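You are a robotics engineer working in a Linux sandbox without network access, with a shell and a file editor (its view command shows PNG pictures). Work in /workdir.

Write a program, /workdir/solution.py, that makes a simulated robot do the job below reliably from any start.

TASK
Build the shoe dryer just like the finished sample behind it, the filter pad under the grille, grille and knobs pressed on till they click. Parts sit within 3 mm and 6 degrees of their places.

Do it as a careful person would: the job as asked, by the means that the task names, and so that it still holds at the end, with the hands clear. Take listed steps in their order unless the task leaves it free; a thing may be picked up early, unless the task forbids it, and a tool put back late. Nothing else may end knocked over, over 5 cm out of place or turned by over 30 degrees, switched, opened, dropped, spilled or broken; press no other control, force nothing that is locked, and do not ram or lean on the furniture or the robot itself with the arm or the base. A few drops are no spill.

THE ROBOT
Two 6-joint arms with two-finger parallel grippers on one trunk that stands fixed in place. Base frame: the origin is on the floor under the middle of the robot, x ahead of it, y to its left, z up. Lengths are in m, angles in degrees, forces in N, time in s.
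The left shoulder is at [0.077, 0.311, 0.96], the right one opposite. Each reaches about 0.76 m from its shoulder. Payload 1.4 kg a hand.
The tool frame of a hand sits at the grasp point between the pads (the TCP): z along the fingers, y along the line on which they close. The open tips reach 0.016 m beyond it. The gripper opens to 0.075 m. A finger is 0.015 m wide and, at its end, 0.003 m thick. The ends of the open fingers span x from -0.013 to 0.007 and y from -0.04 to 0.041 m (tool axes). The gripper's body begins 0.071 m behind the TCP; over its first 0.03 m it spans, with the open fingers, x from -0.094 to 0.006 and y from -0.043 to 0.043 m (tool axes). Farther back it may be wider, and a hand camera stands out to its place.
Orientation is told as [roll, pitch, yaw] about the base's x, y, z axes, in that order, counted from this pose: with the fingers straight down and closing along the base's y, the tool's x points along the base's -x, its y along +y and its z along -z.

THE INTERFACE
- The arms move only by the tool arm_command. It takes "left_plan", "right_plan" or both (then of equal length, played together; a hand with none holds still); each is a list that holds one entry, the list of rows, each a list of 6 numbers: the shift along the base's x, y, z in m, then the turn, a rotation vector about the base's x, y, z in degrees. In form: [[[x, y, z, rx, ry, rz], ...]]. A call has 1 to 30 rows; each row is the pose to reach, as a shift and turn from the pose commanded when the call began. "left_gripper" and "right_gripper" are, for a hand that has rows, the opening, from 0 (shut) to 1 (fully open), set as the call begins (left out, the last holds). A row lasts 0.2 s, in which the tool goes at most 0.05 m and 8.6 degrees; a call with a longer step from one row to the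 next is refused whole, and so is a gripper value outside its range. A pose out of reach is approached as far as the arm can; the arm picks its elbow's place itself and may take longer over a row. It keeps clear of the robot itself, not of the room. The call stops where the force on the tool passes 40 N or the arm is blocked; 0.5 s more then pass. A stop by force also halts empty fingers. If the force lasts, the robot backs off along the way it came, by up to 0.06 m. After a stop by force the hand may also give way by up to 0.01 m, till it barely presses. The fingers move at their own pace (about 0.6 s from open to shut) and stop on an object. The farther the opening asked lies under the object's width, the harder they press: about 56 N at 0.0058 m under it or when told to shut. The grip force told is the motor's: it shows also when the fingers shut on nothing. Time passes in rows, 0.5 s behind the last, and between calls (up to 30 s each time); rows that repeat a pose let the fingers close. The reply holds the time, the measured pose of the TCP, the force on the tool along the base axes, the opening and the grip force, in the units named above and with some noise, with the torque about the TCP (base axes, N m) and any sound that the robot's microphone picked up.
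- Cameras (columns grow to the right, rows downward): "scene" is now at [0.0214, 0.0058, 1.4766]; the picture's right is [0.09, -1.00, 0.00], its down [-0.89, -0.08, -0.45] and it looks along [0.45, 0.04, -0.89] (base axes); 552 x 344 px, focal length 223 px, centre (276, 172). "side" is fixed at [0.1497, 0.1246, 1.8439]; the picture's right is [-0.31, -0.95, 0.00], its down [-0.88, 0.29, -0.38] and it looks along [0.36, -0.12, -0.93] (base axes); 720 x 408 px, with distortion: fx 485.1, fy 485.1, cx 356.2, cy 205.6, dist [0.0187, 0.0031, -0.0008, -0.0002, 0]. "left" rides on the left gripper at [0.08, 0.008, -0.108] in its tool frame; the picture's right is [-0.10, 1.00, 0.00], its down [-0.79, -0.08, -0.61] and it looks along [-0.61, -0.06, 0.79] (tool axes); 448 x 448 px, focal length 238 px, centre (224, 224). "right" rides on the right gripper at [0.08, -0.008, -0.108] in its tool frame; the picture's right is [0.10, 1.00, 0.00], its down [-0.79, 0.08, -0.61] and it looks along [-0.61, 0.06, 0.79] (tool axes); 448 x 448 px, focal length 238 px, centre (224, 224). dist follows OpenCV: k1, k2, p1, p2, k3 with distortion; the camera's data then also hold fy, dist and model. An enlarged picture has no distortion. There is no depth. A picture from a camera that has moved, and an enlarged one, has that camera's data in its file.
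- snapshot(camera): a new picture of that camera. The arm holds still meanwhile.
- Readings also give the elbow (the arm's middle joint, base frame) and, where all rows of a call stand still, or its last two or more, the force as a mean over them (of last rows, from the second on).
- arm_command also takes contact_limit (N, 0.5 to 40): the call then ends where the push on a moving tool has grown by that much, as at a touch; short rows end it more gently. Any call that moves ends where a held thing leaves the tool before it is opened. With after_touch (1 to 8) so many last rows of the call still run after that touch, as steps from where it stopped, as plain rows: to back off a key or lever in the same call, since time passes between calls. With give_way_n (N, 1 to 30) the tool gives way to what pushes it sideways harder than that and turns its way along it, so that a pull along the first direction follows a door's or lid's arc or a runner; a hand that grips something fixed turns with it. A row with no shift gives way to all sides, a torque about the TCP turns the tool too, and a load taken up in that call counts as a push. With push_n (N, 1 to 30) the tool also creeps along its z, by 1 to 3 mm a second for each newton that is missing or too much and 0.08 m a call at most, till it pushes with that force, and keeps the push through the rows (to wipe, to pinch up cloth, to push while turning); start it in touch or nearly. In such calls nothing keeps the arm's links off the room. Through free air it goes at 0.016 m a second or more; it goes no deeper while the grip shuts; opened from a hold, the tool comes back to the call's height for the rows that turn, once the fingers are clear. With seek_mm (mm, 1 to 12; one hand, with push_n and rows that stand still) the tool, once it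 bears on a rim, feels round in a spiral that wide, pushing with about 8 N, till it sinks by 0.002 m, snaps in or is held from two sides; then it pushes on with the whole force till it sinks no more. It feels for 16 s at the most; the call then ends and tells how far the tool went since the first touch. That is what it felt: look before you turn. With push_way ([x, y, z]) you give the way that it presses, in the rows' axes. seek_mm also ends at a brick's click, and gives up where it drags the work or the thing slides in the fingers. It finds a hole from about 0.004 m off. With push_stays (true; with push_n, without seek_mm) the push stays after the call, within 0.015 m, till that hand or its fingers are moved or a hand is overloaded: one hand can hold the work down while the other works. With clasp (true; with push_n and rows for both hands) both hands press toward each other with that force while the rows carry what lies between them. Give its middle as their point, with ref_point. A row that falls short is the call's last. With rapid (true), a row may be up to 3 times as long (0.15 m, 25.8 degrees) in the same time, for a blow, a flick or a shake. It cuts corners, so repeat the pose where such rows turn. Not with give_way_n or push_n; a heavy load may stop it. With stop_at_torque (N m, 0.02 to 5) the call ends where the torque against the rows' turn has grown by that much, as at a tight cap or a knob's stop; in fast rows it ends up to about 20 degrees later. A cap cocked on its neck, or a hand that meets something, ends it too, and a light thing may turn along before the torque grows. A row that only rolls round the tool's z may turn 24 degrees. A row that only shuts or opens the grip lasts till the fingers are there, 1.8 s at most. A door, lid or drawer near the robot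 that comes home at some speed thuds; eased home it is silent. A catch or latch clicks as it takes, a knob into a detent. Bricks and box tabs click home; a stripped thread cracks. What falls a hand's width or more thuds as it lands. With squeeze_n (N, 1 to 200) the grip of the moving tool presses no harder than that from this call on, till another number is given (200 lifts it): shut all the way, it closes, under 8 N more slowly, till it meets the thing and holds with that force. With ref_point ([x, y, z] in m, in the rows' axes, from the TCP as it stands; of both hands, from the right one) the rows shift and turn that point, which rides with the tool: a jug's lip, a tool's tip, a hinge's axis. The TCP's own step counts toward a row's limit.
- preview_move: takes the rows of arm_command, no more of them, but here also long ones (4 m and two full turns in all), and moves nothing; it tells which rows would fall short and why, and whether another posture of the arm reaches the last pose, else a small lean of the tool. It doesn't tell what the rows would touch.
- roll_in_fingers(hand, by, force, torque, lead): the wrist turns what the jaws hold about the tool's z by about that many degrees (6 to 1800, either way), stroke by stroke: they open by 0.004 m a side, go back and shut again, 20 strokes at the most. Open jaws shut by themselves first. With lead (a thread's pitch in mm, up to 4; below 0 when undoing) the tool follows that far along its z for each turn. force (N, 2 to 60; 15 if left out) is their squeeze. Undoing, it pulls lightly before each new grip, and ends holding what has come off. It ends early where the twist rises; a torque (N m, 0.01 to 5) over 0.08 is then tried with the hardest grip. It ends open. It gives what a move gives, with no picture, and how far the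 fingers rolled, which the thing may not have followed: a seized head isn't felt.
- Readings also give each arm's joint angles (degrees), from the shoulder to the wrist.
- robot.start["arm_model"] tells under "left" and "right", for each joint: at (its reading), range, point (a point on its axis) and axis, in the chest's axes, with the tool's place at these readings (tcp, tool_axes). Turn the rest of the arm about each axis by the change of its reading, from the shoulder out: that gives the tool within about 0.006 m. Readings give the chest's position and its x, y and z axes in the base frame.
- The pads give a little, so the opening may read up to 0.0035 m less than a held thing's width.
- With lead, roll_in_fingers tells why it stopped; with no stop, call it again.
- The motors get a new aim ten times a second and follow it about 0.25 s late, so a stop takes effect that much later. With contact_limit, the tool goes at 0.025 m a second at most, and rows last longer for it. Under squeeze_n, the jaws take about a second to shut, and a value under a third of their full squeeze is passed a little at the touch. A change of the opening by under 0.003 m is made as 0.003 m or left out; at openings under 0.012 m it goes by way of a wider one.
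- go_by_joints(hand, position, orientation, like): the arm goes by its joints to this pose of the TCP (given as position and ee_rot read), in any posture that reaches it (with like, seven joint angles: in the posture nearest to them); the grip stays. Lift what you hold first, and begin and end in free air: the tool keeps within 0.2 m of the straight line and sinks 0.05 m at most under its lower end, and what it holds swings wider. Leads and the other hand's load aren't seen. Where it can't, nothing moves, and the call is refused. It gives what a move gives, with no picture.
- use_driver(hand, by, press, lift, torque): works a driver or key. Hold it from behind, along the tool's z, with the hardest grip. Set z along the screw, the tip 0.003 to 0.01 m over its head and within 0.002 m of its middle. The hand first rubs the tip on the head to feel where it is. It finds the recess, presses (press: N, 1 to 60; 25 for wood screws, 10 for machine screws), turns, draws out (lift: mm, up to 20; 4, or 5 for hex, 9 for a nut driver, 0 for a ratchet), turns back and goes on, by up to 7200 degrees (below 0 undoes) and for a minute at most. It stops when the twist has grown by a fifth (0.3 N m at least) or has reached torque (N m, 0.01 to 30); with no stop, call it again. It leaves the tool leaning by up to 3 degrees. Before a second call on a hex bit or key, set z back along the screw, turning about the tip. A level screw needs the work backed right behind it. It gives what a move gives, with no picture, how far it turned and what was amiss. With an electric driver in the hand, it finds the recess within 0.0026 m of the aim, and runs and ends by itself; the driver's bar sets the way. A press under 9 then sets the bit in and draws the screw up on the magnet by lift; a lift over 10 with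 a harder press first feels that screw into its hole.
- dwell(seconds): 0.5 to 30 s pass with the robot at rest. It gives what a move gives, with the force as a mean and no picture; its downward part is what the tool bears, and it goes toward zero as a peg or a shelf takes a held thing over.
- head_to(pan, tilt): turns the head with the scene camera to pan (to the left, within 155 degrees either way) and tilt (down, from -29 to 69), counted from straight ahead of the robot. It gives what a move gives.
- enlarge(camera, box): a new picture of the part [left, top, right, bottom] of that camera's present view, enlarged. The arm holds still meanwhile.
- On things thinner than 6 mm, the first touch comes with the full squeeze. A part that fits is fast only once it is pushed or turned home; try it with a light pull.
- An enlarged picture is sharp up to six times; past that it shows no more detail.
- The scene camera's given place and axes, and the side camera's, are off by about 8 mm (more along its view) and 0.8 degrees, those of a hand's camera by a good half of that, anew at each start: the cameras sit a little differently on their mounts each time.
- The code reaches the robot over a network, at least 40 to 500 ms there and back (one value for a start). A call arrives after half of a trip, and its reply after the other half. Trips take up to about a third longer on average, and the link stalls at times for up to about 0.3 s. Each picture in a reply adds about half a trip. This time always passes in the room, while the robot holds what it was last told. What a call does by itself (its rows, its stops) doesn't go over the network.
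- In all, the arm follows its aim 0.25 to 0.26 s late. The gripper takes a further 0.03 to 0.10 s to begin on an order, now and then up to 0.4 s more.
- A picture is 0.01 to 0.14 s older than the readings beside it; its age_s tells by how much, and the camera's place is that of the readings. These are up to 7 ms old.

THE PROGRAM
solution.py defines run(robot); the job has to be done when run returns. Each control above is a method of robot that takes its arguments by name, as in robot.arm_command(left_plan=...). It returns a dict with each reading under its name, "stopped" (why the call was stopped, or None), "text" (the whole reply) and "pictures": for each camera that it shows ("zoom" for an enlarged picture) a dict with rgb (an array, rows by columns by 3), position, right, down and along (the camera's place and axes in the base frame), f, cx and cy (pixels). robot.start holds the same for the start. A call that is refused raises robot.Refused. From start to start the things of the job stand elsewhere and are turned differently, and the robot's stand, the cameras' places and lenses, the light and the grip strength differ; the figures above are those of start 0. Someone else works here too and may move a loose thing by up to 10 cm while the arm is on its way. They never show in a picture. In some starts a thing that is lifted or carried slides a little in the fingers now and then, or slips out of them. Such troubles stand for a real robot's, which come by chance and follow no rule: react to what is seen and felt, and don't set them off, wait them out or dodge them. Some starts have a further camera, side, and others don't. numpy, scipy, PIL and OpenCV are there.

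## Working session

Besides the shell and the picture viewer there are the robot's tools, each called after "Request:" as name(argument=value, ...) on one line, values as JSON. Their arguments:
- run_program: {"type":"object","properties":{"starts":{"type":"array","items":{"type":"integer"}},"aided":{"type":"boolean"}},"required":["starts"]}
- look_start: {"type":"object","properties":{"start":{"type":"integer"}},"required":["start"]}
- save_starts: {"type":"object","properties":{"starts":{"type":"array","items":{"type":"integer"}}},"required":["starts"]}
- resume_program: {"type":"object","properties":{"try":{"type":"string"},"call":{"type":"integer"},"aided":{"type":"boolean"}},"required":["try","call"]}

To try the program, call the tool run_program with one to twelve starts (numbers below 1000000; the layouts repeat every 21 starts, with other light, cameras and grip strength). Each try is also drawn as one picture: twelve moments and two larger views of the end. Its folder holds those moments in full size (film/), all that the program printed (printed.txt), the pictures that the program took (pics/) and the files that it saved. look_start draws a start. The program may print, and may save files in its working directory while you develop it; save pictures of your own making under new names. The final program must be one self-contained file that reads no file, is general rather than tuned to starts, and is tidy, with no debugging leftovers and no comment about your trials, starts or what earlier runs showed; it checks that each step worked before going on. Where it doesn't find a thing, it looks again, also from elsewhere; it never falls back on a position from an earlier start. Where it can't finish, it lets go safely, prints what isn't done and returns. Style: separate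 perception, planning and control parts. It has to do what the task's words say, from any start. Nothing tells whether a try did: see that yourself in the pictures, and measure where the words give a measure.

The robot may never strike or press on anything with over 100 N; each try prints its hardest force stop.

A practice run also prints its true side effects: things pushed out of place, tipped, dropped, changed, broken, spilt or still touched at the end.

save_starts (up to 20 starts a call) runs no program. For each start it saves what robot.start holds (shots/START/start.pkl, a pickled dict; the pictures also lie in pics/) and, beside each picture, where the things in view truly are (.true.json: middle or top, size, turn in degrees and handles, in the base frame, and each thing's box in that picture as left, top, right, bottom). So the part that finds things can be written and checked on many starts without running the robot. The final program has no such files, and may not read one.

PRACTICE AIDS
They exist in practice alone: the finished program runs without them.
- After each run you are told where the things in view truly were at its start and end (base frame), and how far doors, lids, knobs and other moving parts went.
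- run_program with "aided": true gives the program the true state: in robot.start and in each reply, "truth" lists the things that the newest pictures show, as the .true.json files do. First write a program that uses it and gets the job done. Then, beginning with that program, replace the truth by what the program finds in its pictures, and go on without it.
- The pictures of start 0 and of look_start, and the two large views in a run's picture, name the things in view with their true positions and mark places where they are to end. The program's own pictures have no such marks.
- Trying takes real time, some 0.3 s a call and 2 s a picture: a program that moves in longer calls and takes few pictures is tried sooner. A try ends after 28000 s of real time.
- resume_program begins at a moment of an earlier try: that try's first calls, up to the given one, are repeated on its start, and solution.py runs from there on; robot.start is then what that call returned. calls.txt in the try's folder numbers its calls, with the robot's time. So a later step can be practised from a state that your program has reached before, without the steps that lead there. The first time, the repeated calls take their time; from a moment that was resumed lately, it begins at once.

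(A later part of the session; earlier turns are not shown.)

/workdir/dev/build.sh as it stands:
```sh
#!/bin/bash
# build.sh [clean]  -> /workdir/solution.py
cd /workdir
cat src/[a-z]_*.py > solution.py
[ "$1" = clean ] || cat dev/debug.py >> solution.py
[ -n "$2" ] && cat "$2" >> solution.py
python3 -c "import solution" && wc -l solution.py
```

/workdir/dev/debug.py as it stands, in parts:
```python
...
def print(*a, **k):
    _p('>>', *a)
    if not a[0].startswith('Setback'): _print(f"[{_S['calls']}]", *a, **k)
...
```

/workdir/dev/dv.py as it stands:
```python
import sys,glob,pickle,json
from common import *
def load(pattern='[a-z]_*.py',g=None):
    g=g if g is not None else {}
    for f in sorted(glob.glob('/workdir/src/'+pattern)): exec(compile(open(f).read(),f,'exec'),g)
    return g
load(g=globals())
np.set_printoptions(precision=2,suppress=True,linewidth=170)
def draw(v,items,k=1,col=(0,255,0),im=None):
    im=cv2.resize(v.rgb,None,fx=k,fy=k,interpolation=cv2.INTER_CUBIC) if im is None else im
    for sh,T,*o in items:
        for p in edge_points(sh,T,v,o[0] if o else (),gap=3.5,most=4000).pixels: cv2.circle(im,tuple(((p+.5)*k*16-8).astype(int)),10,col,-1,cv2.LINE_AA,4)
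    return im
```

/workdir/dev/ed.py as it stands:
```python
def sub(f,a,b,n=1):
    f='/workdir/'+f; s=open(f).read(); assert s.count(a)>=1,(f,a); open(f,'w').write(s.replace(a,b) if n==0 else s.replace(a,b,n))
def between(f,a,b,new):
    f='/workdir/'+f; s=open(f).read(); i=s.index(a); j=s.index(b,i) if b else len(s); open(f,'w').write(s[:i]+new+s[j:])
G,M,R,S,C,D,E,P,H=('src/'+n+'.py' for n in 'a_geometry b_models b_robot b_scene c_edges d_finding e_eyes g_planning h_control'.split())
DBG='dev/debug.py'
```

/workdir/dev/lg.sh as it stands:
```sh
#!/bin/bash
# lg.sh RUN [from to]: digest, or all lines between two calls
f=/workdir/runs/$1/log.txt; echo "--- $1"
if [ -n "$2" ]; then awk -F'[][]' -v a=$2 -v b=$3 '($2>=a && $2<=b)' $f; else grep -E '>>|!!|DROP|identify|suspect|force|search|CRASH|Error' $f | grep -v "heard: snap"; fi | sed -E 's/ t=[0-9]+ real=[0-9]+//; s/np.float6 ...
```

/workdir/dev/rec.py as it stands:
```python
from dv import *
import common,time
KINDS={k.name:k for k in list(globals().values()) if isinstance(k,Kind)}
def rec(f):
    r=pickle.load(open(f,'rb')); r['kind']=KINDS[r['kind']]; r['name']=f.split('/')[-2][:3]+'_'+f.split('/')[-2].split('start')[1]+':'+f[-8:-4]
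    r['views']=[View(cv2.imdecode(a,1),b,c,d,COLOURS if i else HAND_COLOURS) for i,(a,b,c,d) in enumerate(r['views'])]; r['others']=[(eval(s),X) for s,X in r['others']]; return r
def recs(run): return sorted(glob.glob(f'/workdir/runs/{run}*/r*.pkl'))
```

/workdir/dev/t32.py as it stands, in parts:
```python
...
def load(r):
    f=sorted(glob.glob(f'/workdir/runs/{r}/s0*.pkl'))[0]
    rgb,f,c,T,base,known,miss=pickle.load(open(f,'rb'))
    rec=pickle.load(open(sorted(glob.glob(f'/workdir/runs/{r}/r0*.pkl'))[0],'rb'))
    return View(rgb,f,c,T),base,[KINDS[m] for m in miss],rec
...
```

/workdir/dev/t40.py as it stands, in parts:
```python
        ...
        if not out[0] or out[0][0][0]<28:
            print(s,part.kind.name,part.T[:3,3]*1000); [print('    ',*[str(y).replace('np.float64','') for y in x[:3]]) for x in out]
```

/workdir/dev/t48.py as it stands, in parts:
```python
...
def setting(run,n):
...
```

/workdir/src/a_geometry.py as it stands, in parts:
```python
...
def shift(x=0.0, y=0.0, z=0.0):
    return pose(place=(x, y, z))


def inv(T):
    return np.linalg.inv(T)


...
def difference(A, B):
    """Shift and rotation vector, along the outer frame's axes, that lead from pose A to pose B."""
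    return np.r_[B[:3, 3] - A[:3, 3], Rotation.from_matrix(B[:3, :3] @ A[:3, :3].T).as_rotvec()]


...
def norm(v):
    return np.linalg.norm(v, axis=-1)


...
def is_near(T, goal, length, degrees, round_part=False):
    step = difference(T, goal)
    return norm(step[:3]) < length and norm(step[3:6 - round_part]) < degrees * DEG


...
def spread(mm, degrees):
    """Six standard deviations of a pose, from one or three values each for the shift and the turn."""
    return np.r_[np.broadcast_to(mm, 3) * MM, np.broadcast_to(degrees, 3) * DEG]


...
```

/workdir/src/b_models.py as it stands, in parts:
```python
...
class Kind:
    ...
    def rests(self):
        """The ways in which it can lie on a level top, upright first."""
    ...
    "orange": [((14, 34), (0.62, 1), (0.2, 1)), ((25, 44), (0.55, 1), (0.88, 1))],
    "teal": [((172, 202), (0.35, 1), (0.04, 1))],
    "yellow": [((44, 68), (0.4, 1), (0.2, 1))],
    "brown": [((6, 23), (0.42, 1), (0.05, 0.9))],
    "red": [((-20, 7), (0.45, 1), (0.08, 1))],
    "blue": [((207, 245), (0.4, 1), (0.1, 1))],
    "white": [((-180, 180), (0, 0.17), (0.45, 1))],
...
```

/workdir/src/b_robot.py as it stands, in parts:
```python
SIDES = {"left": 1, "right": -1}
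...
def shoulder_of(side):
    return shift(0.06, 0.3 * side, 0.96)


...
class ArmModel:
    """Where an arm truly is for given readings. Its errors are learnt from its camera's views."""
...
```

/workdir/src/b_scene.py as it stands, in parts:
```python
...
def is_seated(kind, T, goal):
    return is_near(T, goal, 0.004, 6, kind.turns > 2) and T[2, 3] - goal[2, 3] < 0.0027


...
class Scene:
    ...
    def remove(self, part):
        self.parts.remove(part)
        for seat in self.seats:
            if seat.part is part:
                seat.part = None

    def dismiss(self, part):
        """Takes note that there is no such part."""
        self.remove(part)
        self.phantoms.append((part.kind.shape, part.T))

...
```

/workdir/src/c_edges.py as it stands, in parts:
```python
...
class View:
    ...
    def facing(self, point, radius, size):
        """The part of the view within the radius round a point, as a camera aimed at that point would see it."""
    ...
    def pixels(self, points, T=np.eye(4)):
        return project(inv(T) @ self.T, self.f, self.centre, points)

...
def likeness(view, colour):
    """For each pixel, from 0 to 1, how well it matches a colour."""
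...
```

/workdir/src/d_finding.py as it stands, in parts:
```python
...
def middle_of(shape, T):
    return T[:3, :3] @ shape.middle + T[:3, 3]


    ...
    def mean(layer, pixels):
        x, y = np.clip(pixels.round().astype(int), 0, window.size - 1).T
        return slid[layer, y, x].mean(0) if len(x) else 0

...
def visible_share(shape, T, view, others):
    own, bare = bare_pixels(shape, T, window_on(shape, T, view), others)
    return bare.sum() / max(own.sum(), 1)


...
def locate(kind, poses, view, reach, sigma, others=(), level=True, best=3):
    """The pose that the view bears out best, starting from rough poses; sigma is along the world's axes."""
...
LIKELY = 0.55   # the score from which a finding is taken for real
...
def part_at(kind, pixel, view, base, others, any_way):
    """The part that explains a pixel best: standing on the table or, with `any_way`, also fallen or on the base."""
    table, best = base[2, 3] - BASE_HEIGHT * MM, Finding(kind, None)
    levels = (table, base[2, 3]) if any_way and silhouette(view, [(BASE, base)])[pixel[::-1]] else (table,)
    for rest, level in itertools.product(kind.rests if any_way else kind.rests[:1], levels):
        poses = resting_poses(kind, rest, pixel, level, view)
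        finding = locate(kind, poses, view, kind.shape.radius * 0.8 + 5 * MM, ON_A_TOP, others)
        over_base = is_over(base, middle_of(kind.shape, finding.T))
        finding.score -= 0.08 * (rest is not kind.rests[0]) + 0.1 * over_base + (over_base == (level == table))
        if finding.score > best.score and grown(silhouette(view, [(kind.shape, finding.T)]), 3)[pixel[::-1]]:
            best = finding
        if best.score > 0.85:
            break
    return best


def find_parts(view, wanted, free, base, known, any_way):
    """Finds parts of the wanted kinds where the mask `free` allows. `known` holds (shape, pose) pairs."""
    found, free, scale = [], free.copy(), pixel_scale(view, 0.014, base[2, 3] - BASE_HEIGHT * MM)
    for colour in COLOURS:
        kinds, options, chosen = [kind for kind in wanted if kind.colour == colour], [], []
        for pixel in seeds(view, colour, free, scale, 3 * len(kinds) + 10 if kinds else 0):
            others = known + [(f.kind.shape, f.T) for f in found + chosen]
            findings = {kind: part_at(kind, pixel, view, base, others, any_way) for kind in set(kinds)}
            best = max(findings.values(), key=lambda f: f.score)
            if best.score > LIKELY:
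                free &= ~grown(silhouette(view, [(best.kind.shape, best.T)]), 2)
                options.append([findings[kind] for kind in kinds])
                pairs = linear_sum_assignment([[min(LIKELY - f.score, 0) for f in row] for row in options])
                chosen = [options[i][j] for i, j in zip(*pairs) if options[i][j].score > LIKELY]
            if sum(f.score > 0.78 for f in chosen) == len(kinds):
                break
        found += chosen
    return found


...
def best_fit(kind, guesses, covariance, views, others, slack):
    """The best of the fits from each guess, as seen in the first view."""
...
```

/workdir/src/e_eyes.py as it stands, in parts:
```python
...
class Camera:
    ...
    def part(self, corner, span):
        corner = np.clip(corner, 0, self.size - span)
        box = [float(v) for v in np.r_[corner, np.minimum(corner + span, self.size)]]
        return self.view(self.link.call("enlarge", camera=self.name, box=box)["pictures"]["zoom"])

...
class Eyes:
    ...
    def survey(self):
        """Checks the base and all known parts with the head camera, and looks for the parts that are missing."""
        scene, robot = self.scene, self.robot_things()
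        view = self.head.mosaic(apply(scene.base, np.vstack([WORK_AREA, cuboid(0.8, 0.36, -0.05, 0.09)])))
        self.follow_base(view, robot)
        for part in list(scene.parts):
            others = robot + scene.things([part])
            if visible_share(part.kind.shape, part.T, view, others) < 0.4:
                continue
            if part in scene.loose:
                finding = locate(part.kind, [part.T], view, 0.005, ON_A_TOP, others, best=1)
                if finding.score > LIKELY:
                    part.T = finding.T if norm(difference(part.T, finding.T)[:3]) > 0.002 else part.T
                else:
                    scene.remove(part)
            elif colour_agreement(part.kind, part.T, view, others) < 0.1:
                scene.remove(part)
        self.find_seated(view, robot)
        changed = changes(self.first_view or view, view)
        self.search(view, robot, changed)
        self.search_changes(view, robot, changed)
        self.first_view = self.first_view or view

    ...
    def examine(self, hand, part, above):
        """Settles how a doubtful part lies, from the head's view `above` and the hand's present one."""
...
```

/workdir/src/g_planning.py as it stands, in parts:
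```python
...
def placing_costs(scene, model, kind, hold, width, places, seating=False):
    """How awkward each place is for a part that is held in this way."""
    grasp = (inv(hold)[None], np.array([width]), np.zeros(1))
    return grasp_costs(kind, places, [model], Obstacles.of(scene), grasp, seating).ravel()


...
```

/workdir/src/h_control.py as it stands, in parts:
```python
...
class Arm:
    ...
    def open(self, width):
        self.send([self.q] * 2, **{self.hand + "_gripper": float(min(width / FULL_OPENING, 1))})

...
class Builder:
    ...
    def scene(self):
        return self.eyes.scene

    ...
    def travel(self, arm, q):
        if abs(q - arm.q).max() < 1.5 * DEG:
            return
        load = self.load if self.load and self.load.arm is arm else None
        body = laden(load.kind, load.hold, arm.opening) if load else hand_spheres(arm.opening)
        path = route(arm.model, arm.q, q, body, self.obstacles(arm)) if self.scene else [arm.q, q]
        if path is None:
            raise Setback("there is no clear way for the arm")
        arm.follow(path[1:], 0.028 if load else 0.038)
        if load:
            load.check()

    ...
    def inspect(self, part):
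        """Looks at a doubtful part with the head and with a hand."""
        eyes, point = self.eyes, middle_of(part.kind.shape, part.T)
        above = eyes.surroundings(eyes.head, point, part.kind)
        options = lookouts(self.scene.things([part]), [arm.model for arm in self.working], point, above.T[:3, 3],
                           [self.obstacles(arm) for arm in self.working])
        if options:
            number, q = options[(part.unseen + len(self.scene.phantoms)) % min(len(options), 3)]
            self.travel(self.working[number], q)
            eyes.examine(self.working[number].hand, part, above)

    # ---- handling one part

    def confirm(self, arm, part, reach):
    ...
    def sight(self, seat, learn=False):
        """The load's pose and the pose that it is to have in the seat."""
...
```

View /workdir/v/a.png

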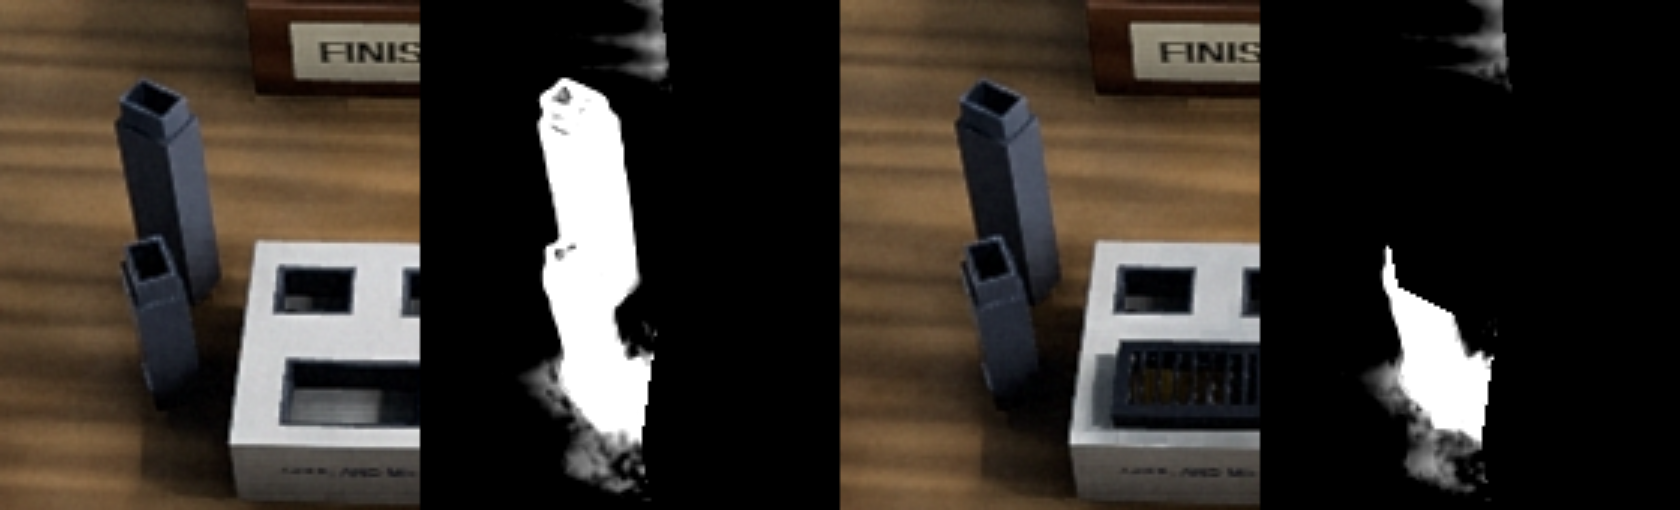

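```bash
cd /workdir/dev; cat > t49.py <<'E'
from t48 import *
v,sc,robot,free,miss,r=setting('030_start58',14)
p=v.pixels(np.array([[.411,-.455,.756]]))[0].astype(int); hsv=cv2.cvtColor(v.image/255,cv2.COLOR_RGB2HSV)
print(p,(hsv[p[1]-8:p[1]+12:2,p[0]]*[1,100,100]).round().astype(int).tolist(),free[p[1],p[0]])
ims=[]
for run,n,pt in (('030_start58',14,(.411,-.455,.756)),):
    sl=np.s_[p[1]-40:p[1]+40,p[0]-40:p[0]+40]; ims+=[v.rgb[sl],np.dstack([likeness(v,'blue')*255]*3).astype(np.uint8)[sl]]
ims=[cv2.resize(i,(400,400)) for i in ims]
r=rec('/workdir/runs/030_start58/r0085.pkl')
for v in r['views']:
    w=v.facing(middle_of(r['kind'].shape,r['T'][2]),.035,400); ims+=[w.rgb,np.dstack([likeness(w,'blue')*255]*3).astype(np.uint8)]
    print((cv2.cvtColor(w.image/255,cv2.COLOR_RGB2HSV)[120:300:20,200]*[1,100,100]).round().astype(int).tolist())
cv2.imwrite('/workdir/v/a.png',np.hstack(ims)[...,::-1])
E
python3 t49.py; head -3 ../runs/030_start58/log.txt | cut -c1-250
```

```text
[834 328] [[215, 31, 100], [214, 31, 100], [214, 30, 100], [214, 30, 100], [214, 31, 100], [214, 30, 100], [211, 24, 83], [225, 55, 20], [226, 73, 13], [226, 74, 10]] 1
[[231, 61, 9], [218, 75, 17], [220, 79, 21], [218, 78, 31], [217, 69, 76], [217, 73, 78], [217, 74, 78], [217, 74, 80], [217, 74, 80]]
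[[216, 27, 98], [213, 31, 100], [216, 30, 100], [215, 31, 100], [215, 31, 100], [215, 30, 100], [222, 78, 18], [219, 72, 16], [227, 68, 10]]
[8] base [522.9 -109.9 795.6] -90.08124397778994 [('heat ', 48, 1), ('timer', 98, 1), ('cedar', 0, 1), ('short', 31, 1), ('short', 93, 1), ('mitte', 31, 1), ('mitte', 93, 1), ('long ', -93, 1), ('long ', -31, 1), ('shoe ', -93, 1), ('shoe ', -31, 1)]
[14] search: missing 13 found 12 still ['timer knob']
[14] true base? [519.9 -120. 790.] [0.1 0. 0. -0. 0. -0.]
```

View /workdir/v/a.png

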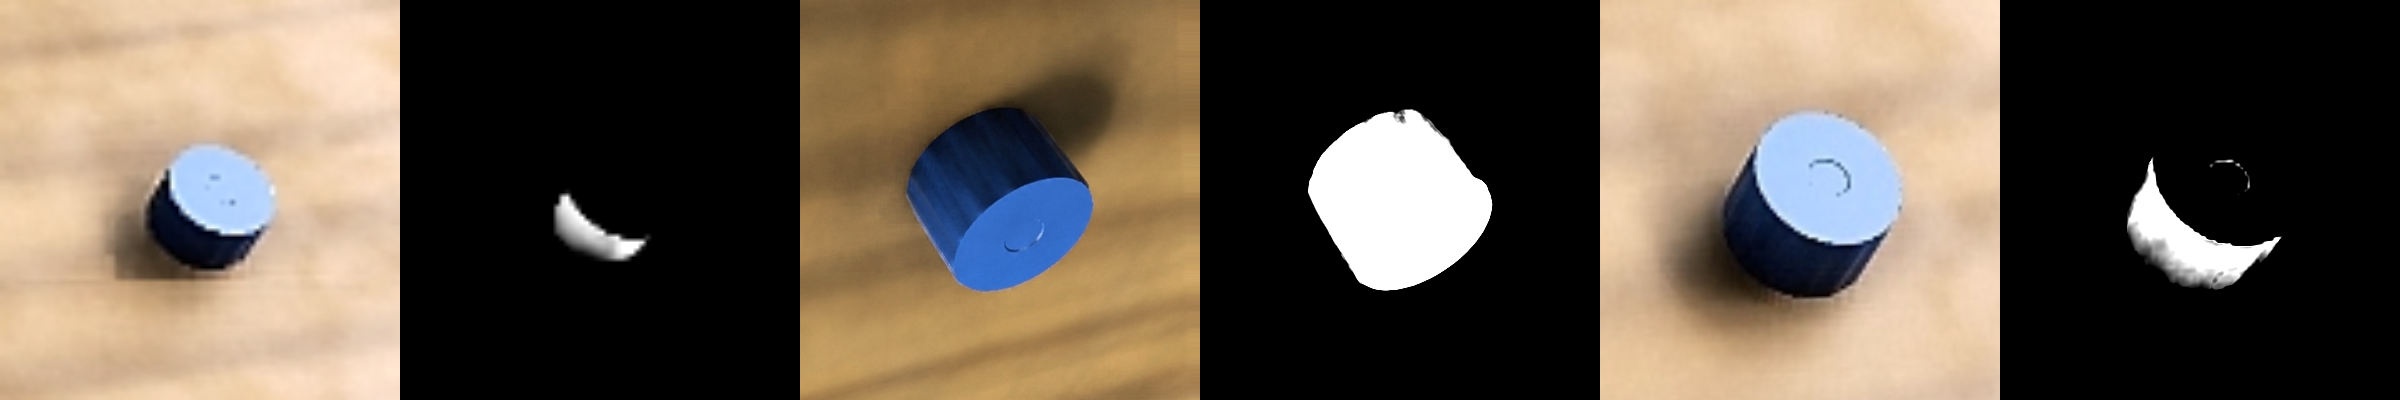

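```bash
cd /workdir/dev; cat > e1.py <<'E'
from ed import *
sub(M,'''"teal": [((172, 202), (0.35, 1), (0.04, 1))],''','''"teal": [((172, 202), (0.35, 1), (0.04, 1)), ((172, 202), (0.18, 1), (0.8, 1))],''')
sub(M,'''"red": [((-20, 7), (0.45, 1), (0.08, 1))],''','''"red": [((-20, 7), (0.45, 1), (0.08, 1)), ((-20, 5), (0.2, 1), (0.8, 1))],''')
sub(M,'''"blue": [((207, 245), (0.4, 1), (0.1, 1))],''','''"blue": [((207, 245), (0.4, 1), (0.1, 1)), ((207, 245), (0.2, 1), (0.8, 1))],''')
sub(D,'''        finding.score -= 0.08 * (rest is not kind.rests[0]) + 0.1 * over_base + (over_base == (level == table))
''','''        too_far = min(norm(finding.T[:2, 3] - shoulder_of(side)[:2, 3]) for side in SIDES.values()) > 0.85
        finding.score -= 0.08 * (rest is not kind.rests[0]) + 0.1 * over_base
        finding.score -= too_far or over_base == (level == table)
''')
sub(D,'''def find_parts(''','''def shared_out(options, view):
    """The best choice of findings, at most one from each row and column, of which none hides another."""
    while True:
        pairs = linear_sum_assignment([[min(LIKELY - f.score, 0) for f in row] for row in options])
        chosen = [options[i][j] for i, j in zip(*pairs) if options[i][j].score > LIKELY]
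        covered = [f for f in chosen
                   if visible_share(f.kind.shape, f.T, view, [(g.kind.shape, g.T) for g in chosen if g is not f]) < 0.2]
        if not covered:
            return chosen
        min(covered, key=lambda f: f.score).score = 0


def find_parts(''')
sub(D,'''                pairs = linear_sum_assignment([[min(LIKELY - f.score, 0) for f in row] for row in options])
                chosen = [options[i][j] for i, j in zip(*pairs) if options[i][j].score > LIKELY]
''','''                chosen = shared_out(options, view)
''')
sub(E,'''                if finding.score > LIKELY:
                    part.T = finding.T if norm(difference(part.T, finding.T)[:3]) > 0.002 else part.T
                else:
                    scene.remove(part)
''','''                if finding.score < 0.45:
                    scene.remove(part)
                elif norm(difference(part.T, finding.T)[:3]) > 0.002:
                    part.T, part.doubtful = finding.T, part.doubtful or finding.score < LIKELY
''')
sub(H,'''            eyes.examine(self.working[number].hand, part, above)
''','''            eyes.examine(self.working[number].hand, part, above)
        else:
            self.scene.dismiss(part)
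''')
E
python3 e1.py; bash build.sh; python3 t48.py 030_start45 grey 12 422 | grep "^\[("; cd ../runs; L=$(ls -d 030_* 027_* | tr '\n' ' '); cd ../dev; (OMP_NUM_THREADS=1 python3 t32.py $(echo $L | cut -d' ' -f1-10) > /tmp/a.txt 2>&1 & OMP_NUM_THREADS=1 python3 t32.py $(echo $L | cut -d' ' -f11-) > /tmp/b.txt 2>&1; wait); cat /tmp/a.txt /tmp/b.txt | sed 's/np.float64//g' | cut -c1-220
```

```text
2682 solution.py
[('short duct', np.float64(0.88), array([574.9, 232.6, 748.5])), ('long duct', np.float64(0.82), array([344.3, 633. , 748.4])), ('long duct', np.float64(0.9), array([426.6, 296.5, 748.5])), ('filter grille', np.float64(0.94), array([324.8, 353.4, 748.6])), ('short duct', np.float64(0.68), array([300.3, 584. , 748.6]))]
[('short duct', np.float64(0.72), array([300.5, 584.4, 748.5]))]
027_start22 13 seeds 13 minpeak 0.94 [('mitten', (0.72)), ('shoe n', (0.83)), ('shoe n', (0.85))] [] 3s
027_start26 13 seeds 13 minpeak 0.96 [('filter', (0.78)), ('timer ', (0.82)), ('shoe n', (0.85))] [] 3s
027_start28 13 seeds 13 minpeak 0.97 [('timer ', (0.83)), ('mitten', (0.83)), ('short ', (0.83))] [] 3s
027_start32 13 seeds 13 minpeak 0.76 [('shoe n', (0.87)), ('long d', (0.89)), ('filter', (0.9))] [] 3s
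027_start33 13 seeds 13 minpeak 0.93 [('short ', (0.86)), ('filter', (0.9)), ('short ', (0.91))] [] 3s
027_start35 13 seeds 14 minpeak 0.23 [('cedar ', (0.72)), ('timer ', (0.76)), ('shoe n', (0.84))] [] 3s
027_start4 13 seeds 13 minpeak 0.97 [('mitten', (0.77)), ('timer ', (0.83)), ('long d', (0.84))] [] 3s
027_start8 13 seeds 13 minpeak 0.96 [('mitten', (0.79)), ('mitten', (0.86)), ('short ', (0.88))] [] 2s
027_start9 13 seeds 14 minpeak 0.91 [('mitten', (0.85)), ('filter', (0.85)), ('filter', (0.86))] [] 3s
030_start32 13 seeds 13 minpeak 0.76 [('shoe n', (0.88)), ('shoe n', (0.88)), ('long d', (0.89))] [] 3s
030_start35 13 seeds 14 minpeak 0.22 [('cedar ', (0.72)), ('timer ', (0.73)), ('mitten', (0.84))] [] 3s
030_start42 13 seeds 14 minpeak 0.95 [('shoe n', (0.89)), ('short ', (0.9)), ('short ', (0.91))] [] 3s
030_start44 13 seeds 17 minpeak 0.23 [('filter', (0.69)), ('timer ', (0.7)), ('mitten', (0.7))] [] 3s
030_start45 13 seeds 28 minpeak 0.24 [('short ', (0.68)), ('filter', (0.76)), ('mitten', (0.77))] [] 7s
030_start48 13 seeds 13 minpeak 0.99 [('mitten', (0.8)), ('shoe n', (0.81)), ('timer ', (0.82))] [] 3s
030_start52 13 seeds 13 minpeak 0.98 [('timer ', (0.81)), ('filter', (0.82)), ('short ', (0.87))] [] 3s
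030_start55 13 seeds 14 minpeak 0.59 [('shoe n', (0.74)), ('filter', (0.77)), ('timer ', (0.85))] [('filter pad', 'e[ 67.52 -26.7    0.04] t0')] 3s
030_start57 13 seeds 13 minpeak 0.98 [('mitten', (0.7)), ('mitten', (0.74)), ('filter', (0.77))] [] 2s
030_start58 13 seeds 23 minpeak 0.24 [('mitten', (0.66)), ('shoe n', (0.73)), ('filter', (0.73))] [] 4s
030_start59 13 seeds 13 minpeak 0.90 [('shoe n', (0.84)), ('mitten', (0.85)), ('shoe n', (0.85))] [] 3s
030_start9 13 seeds 14 minpeak 0.91 [('filter', (0.85)), ('filter', (0.85)), ('mitten', (0.85))] [] 3s
```

```bash
cd /workdir/dev; cat > e1.py <<'E'
from ed import *
between(D,'''        covered = [f for f in chosen''','''

def find_parts(''','''        rivals = [(f, g) for f, g in itertools.permutations(chosen, 2)
                  if visible_share(f.kind.shape, f.T, view, [(g.kind.shape, g.T)]) < 0.2]
        if not rivals:
            return chosen
        min(rivals[0], key=lambda f: f.score).score = 0
''')
E
python3 e1.py; python3 t48.py 030_start45 grey 12 | grep "^\[("; cd ..; W=150 dev/lg.sh 030_start9 56 80;  W=150 dev/lg.sh 030_start9 425 440; W=150 dev/lg.sh 030_start52 60 80; W=150 dev/lg.sh 030_start59 46 125; W=150 dev/lg.sh 030_start45 35 130
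```

```text
[('short duct', np.float64(0.88), array([574.9, 232.6, 748.5])), ('long duct', np.float64(0.82), array([344.3, 633. , 748.4])), ('long duct', np.float64(0.9), array([426.6, 296.5, 748.5])), ('filter grille', np.float64(0.94), array([324.8, 353.4, 748.6])), ('short duct', np.float64(0.68), array([300.3, 584. , 748.6]))]
--- 030_start9
[59] seat 0.86 [-0.4 -0.8 38.9 1.4 -0. 0.] dhold [-0.4 0.1 -0.5 1.5] e[-0.1 -0. 2.] t2
[66] seat 0.89 [0.2 0.3 24.7 0.7 -0.1 -0.] dhold [-0. -0. 0.2 0.6] e[0.5 0.2 0.7] t0
[67] lower 24.7 14:9.4/3,1N True [-0.9 0.4]
[70] seat 0.86 [-0.5 1.3 16.1 0.3 -0.2 0.1] dhold [0.7 0. -0.5 -0.4] e[-0.2 1.2 1.1] t0
[75] left 0.73/0.91 [-0.2 -3.2 -3.6 -1.3 -0.6 0.1] dhold False e[-0. -3. -3.5] t0
[75] >> Setback: the filter pad doesn't sit right.
--- 030_start9
[429] seat 0.87 [0.2 -0.9 17. 0. -0.6 -0.1] dhold [-0. 0. 0.1 -0.1] e[1.9 -0.3 -1.] t0
[431] lower 17.0 24:18.2/2,0N 22:18.2/1,1N True [1.1 0.7]
[436] left 0.73/0.92 [4.2 -0.4 -1.3 -0.9 -2.6 -0.1] dhold False e[2.1 -0.4 -1.3] t0
[436] >> Setback: the mitten nozzle doesn't sit right.
--- 030_start52
[61] seat 0.88 [1.3 -1.2 36.6 0.5 -1.8 0.] dhold [0. 0.1 0.3 -1.9] e[0.3 -0.3 0.7] t1
[69] seat 0.90 [-0.3 0.7 22.1 -0. 0.3 0.1] dhold [-0.2 -0.4 0.4 0.3] e[0. -0.3 0.1] t3
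[70] lower 22.1 9:6.1/1,1N True [-0.4 -0.1]
[73] seat 0.82 [0.1 0.1 16.1 0.1 -0.6 -0.1] dhold [-0.2 -0.1 0.1 -0.6] e[0.3 -0.9 0.1] t2
[78] left 0.59/0.71 [5.4 0.6 -3.7 -1.4 -3.1 -0.6] dhold False e[5.2 0.9 -3.6] t0
[78] >> Setback: the filter pad doesn't sit right.
--- 030_start59
[47] tips right (array([-0.3, -1.7, 2.]), array([-0.1, -0.2, 0.7]))
[47] calib right 7 res [0.4 0.6 0.4 0.1 0.1 0.1] [0.1 -0.9 0.4 -3.3 0.1 0.4 1.3 -0. -0.1 -23.7 -9.4 -1. -0. -0.2 0.1 -2.1 -1.7 1. 0.3 -0.5 -0.] [107.6
[48] == filter pad left seat cost 1.4 w 60 tilt 0>0 from [401.4 -74.9 739.6] to [475.5 144. 769.6]
[52] look 0.97 moved [-1.5 -0.9 2.3 -0.4 0.9 0.6] e[-1.2 -0.9 2.3] t0 tool err 
[55] look 0.98 moved [1.1 1.2 -0. -0.4 0.8 0.1] e[0. 0.3 2.3] t0 tool err [2.2 1. 1. -0.5 0.6 0.2]
[58] hold 0.92 [1.8 -0.1 -2. -0.1 -0.7 0.2] w 0.0596
[58] >> Setback: the filter pad has shifted too far in the fingers.
[60] hold 0.88 [-0.1 0.1 0.1 -0.1 0. -0.1] w 0.0596
[62] hold 0.93 [0.1 -0. -0.2 0.1 0.1 -0.] w 0.0596
[75] == filter pad left seat cost 1.5 w 32 tilt -5>-5 from [348.7 -26.6 739.6] to [475.5 144. 769.6]
[79] look 0.97 moved [-2.1 0. 2.6 -0.1 -0. 0.5] e[-1.3 -1.3 2.7] t0 tool err 
[82] look 0.92 moved [-0. -0.3 0. 0.1 0.2 -0.1] e[-1.3 -1.6 2.7] t0 tool err [-0.6 0.3 0.9 0.1 0.4 0.1]
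[85] hold 0.91 [-0.6 -0.2 -4. -0.1 0.1 -0.1] w 0.0318
[89] seat 0.83 [-1.6 -3.5 41.1 -0.5 -0.4 -0.2] dhold [0.2 0. -0.6 0.1] e[0.6 0.6 2.2] t1
[89] >> Setback: the filter pad has shifted too far in the fingers.
[91] hold 0.95 [0. 0. -0.1 -0.1 0.1 0.] w 0.0318
[93] hold 0.85 [0.1 0. 0.2 0. -0.9 -0.2] w 0.0318
[105] == filter pad left seat cost 1.6 w 32 tilt 15>15 from [350.4 52.3 739.6] to [475.5 144. 769.6]
[108] look 0.95 moved [-3.3 -0.8 2.6 0.2 -0.5 -0.1] e[-1. -1.3 2.6] t0 tool err 
[111] look 0.88 moved [4.4 2.6 -2.4 0.4 -0.6 0.6] e[3.4 1.2 0.2] t0 tool err [3.8 3.1 -1. 0.2 -0.6 0.4]
[113] look 0.90 moved [0.7 0.2 -1. 0.7 -0.5 0.3] e[4. 1.2 -0.8] t0 tool err [0.2 -0.9 -1.9 0.6 -0.4 0.2]
[116] hold 0.83 [-0.4 -0.9 -1.7 -0.2 -0.5 -0.6] w 0.0316
[120] seat 0.76 [-0.9 1.3 39.3 -0.1 -0.6 -0.5] dhold [2.8 0.8 -1.6 -0.4] e[0.4 0.3 1.4] t1
[125] seat 0.78 [0. 0.5 24.1 -0.9 0.2 0.2] dhold [-0. -0.1 0.1 -0.8] e[0.4 0.6 1.2] t0
--- 030_start45
[35] == filter pad left seat cost 1.4 w 60 tilt 0>0 from [481. 240. 748.5] to [338.8 487.2 778.6]
[39] look 0.94 moved [-2.6 -0.2 1.1 -0.7 0.2 -0.4] e[-1.6 -0.1 1.1] t0 tool err 
[42] look 0.93 moved [-0.2 0.6 -0.3 -0.6 0. 0.] e[-1.8 0.7 0.8] t0 tool err [-0.3 2.2 0.2 -0.5 -0. 0.]
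[45] hold 0.89 [1.8 -0.3 -2.8 0.1 -0.4 0.2] w 0.0596
[50] seat 0.95 [1.5 -0.6 37.8 1.2 -1.5 -0.2] dhold [0.2 -0.2 -0.2 -1.4] e[-1. -0.6 0.9] t1
[50] >> Setback: the filter pad has shifted too far in the fingers.
[52] hold 0.97 [0. 0.1 -0. 0.1 -0.1 0.] w 0.0596
[54] hold 0.84 [-0.4 -0. 0.6 -0.1 2.6 0.] w 0.0596
[62] == filter pad left seat cost 1.8 w 60 tilt -20>-20 from [246.3 429.3 748.5] to [338.8 487.2 778.6]
[66] look 0.98 moved [-2.6 0.8 2.8 0.3 0.2 0.2] e[-2.8 0.8 2.8] t0 tool err 
[69] look 0.89 moved [-0.7 1.1 0.6 0.1 0. 0.3] e[-3.6 2. 3.4] t0 tool err [-0.9 1. 1.5 -0. 0.4 0.2]
[72] hold 0.88 [-2.9 -0. 2.4 -0.2 -4.6 0.5] w 0.0596
[76] seat 0.82 [0.6 -0.5 36.4 0.6 -0.9 -1.] dhold [0.7 -0.1 -0.9 -0.8] e[0.1 0.7 -1.6] t3
[84] seat 0.80 [0.4 1.3 23.8 0.2 -0.2 0.4] dhold [0.2 -0. -0.2 -0.5] e[0. 0.5 -1.1] t5
[92] seat 0.89 [0.5 1.2 23. 0.3 -0.5 0.2] dhold [-0. 0. 0.1 -0.7] e[0.1 0.4 -0.9] t5
[93] lower 23.0 10:5.8/2,1N True [-0.5 0.1]
[96] seat 0.75/0.83 [-1. -0.9 19.9 -5.4 4.8 0.1] dhold [1. -0.2 -2.2 7.9] e[-0.5 -0.8 0.9] t5
[100] seat 0.76 [-2.4 -1.1 30.6 -0.6 0.6 0.2] dhold [0.2 0. -0.3 0.7] e[0.4 0.3 -1.3] t6
[105] seat 0.77 [-1. -0.6 25.1 -0.9 0.5 -0.1] dhold [-0.1 0. -0.1 0.8] e[-0.2 0.8 -0.8] t5
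[106] lower 25.1 14:7.0/2,1N False [-0.8 -0.6]
[110] seat 0.77 [-4.7 -3.5 32.2 -2. 1.9 -0.3] dhold [0.2 -0. -0.4 1.3] e[0.3 0.1 -0.8] t6
[119] seat 0.77 [1. 0.6 24.2 -0.8 0.9 0.] dhold [-0.4 0. 0.4 0.8] e[-0.1 0.9 -0.8] t4
[120] lower 24.2 12:10.5/2,0N True [-0.1 0.4]
[123] seat 0.84 [1.4 1.1 13.7 1.5 -1.4 0.] dhold [-0.2 -0. 0.5 -3.1] e[-0.1 1.1 -1.2] t4
[128] left 0.77 [0.2 0.3 -2. 0.5 -0.8 0.1] dhold False e[-0.2 0.4 -1.9] t0
```

```bash
cd /workdir/dev; cat > t50.py <<'E'
from rec import *
import sys
from collections import defaultdict
np.set_printoptions(precision=1,suppress=True,linewidth=200)
out=defaultdict(list); m=ArmModel(1,np.eye(4),0)
for run in sys.argv[1:]:
    fs=recs(run); P=[pickle.load(open(f,'rb')) for f in fs]
    for i in range(1,len(fs)-1):
        a,b,c=P[i-1],P[i],P[i+1]
        if not(a['tag']=='look' and b['tag']=='look' and c['tag']=='hold' and int(fs[i+1][-8:-4])-int(fs[i][-8:-4])==3): continue
        L,Hd=rec(fs[i]),rec(fs[i+1]); k=L['kind']; v=L['views'][0]
        H=best_fit(k,[Hd['T']],spread(5,3),Hd['views'],Hd['others'],.002); rel=inv(Hd['views'][0].T)@H.T
        if H.score<.7: continue
        row=[]
        for sg in ([2.5,2.5,1.2],[2.5,2.5,2.5],[5,5,5]):
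            F=locate(k,[L['T']],v,.004,spread(sg,[.6,.6,4]),L['others'],best=1)
            row.append((middle_of(k.shape,v.T@rel)-middle_of(k.shape,F.T))[2]*1000)
        out[k.name].append(row)
for k,r in out.items(): r=np.array(r); print(k,len(r),'mean',r.mean(0),'std',r.std(0),'max',abs(r).max(0))
E
time python3 t50.py 030
```

```text
filter pad 15 mean [1.4 1.4 1.4] std [1.5 1.5 1.5] max [4.1 4.1 4.1]
heat knob 10 mean [0.8 0.7 0.7] std [1.3 1.3 1.3] max [4.1 4.1 4.1]
timer knob 8 mean [0.6 0.6 0.6] std [0.6 0.6 0.6] max [1.8 1.8 1.8]
cedar block 13 mean [0.1 0.1 0.3] std [0.6 0.6 0.9] max [1.4 1.4 2.5]
short duct 27 mean [0.6 0.6 0.6] std [0.7 0.7 0.7] max [1.9 1.9 1.9]
mitten nozzle 30 mean [0.3 0.4 0.4] std [0.8 0.8 0.8] max [2.  2.7 2.9]
long duct 28 mean [0.7 0.7 0.7] std [0.7 0.7 0.7] max [2. 2. 2.]
shoe nozzle 38 mean [0.4 0.4 0.4] std [0.8 0.8 0.8] max [2.5 2.5 2.5]
filter grille 9 mean [0.4 0.4 0.4] std [0.5 0.5 0.5] max [1.1 1.1 1.1]
real	0m51.765s
user	0m52.003s
sys	0m0.969s
```

```bash
cd /workdir/dev; cat > e1.py <<'E'
from ed import *
sub(S,'''    return is_near(T, goal, 0.004, 6, kind.turns > 2) and T[2, 3] - goal[2, 3] < 0.0027
''','''    """A part can't lie under its seat: where it seems to, it has been placed too far along the line of sight."""
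    above = T[2, 3] - goal[2, 3]
    return above < 0.0027 and is_near(T, goal, 0.004 + min(max(-above, 0), 0.004), 6, kind.turns > 2)
''')
sub(H,'''        load = self.load
        costs = placing_costs(self.scene, load.arm.model, load.kind, load.hold, load.width, place[None], seating)
''','''        load = self.load
        if seating and load.kind.drop:
            place = shift(z=0.002) @ place
        costs = placing_costs(self.scene, load.arm.model, load.kind, load.hold, load.width, place[None], seating)
''')
E
python3 e1.py; bash build.sh
```

```text
2686 solution.py
```

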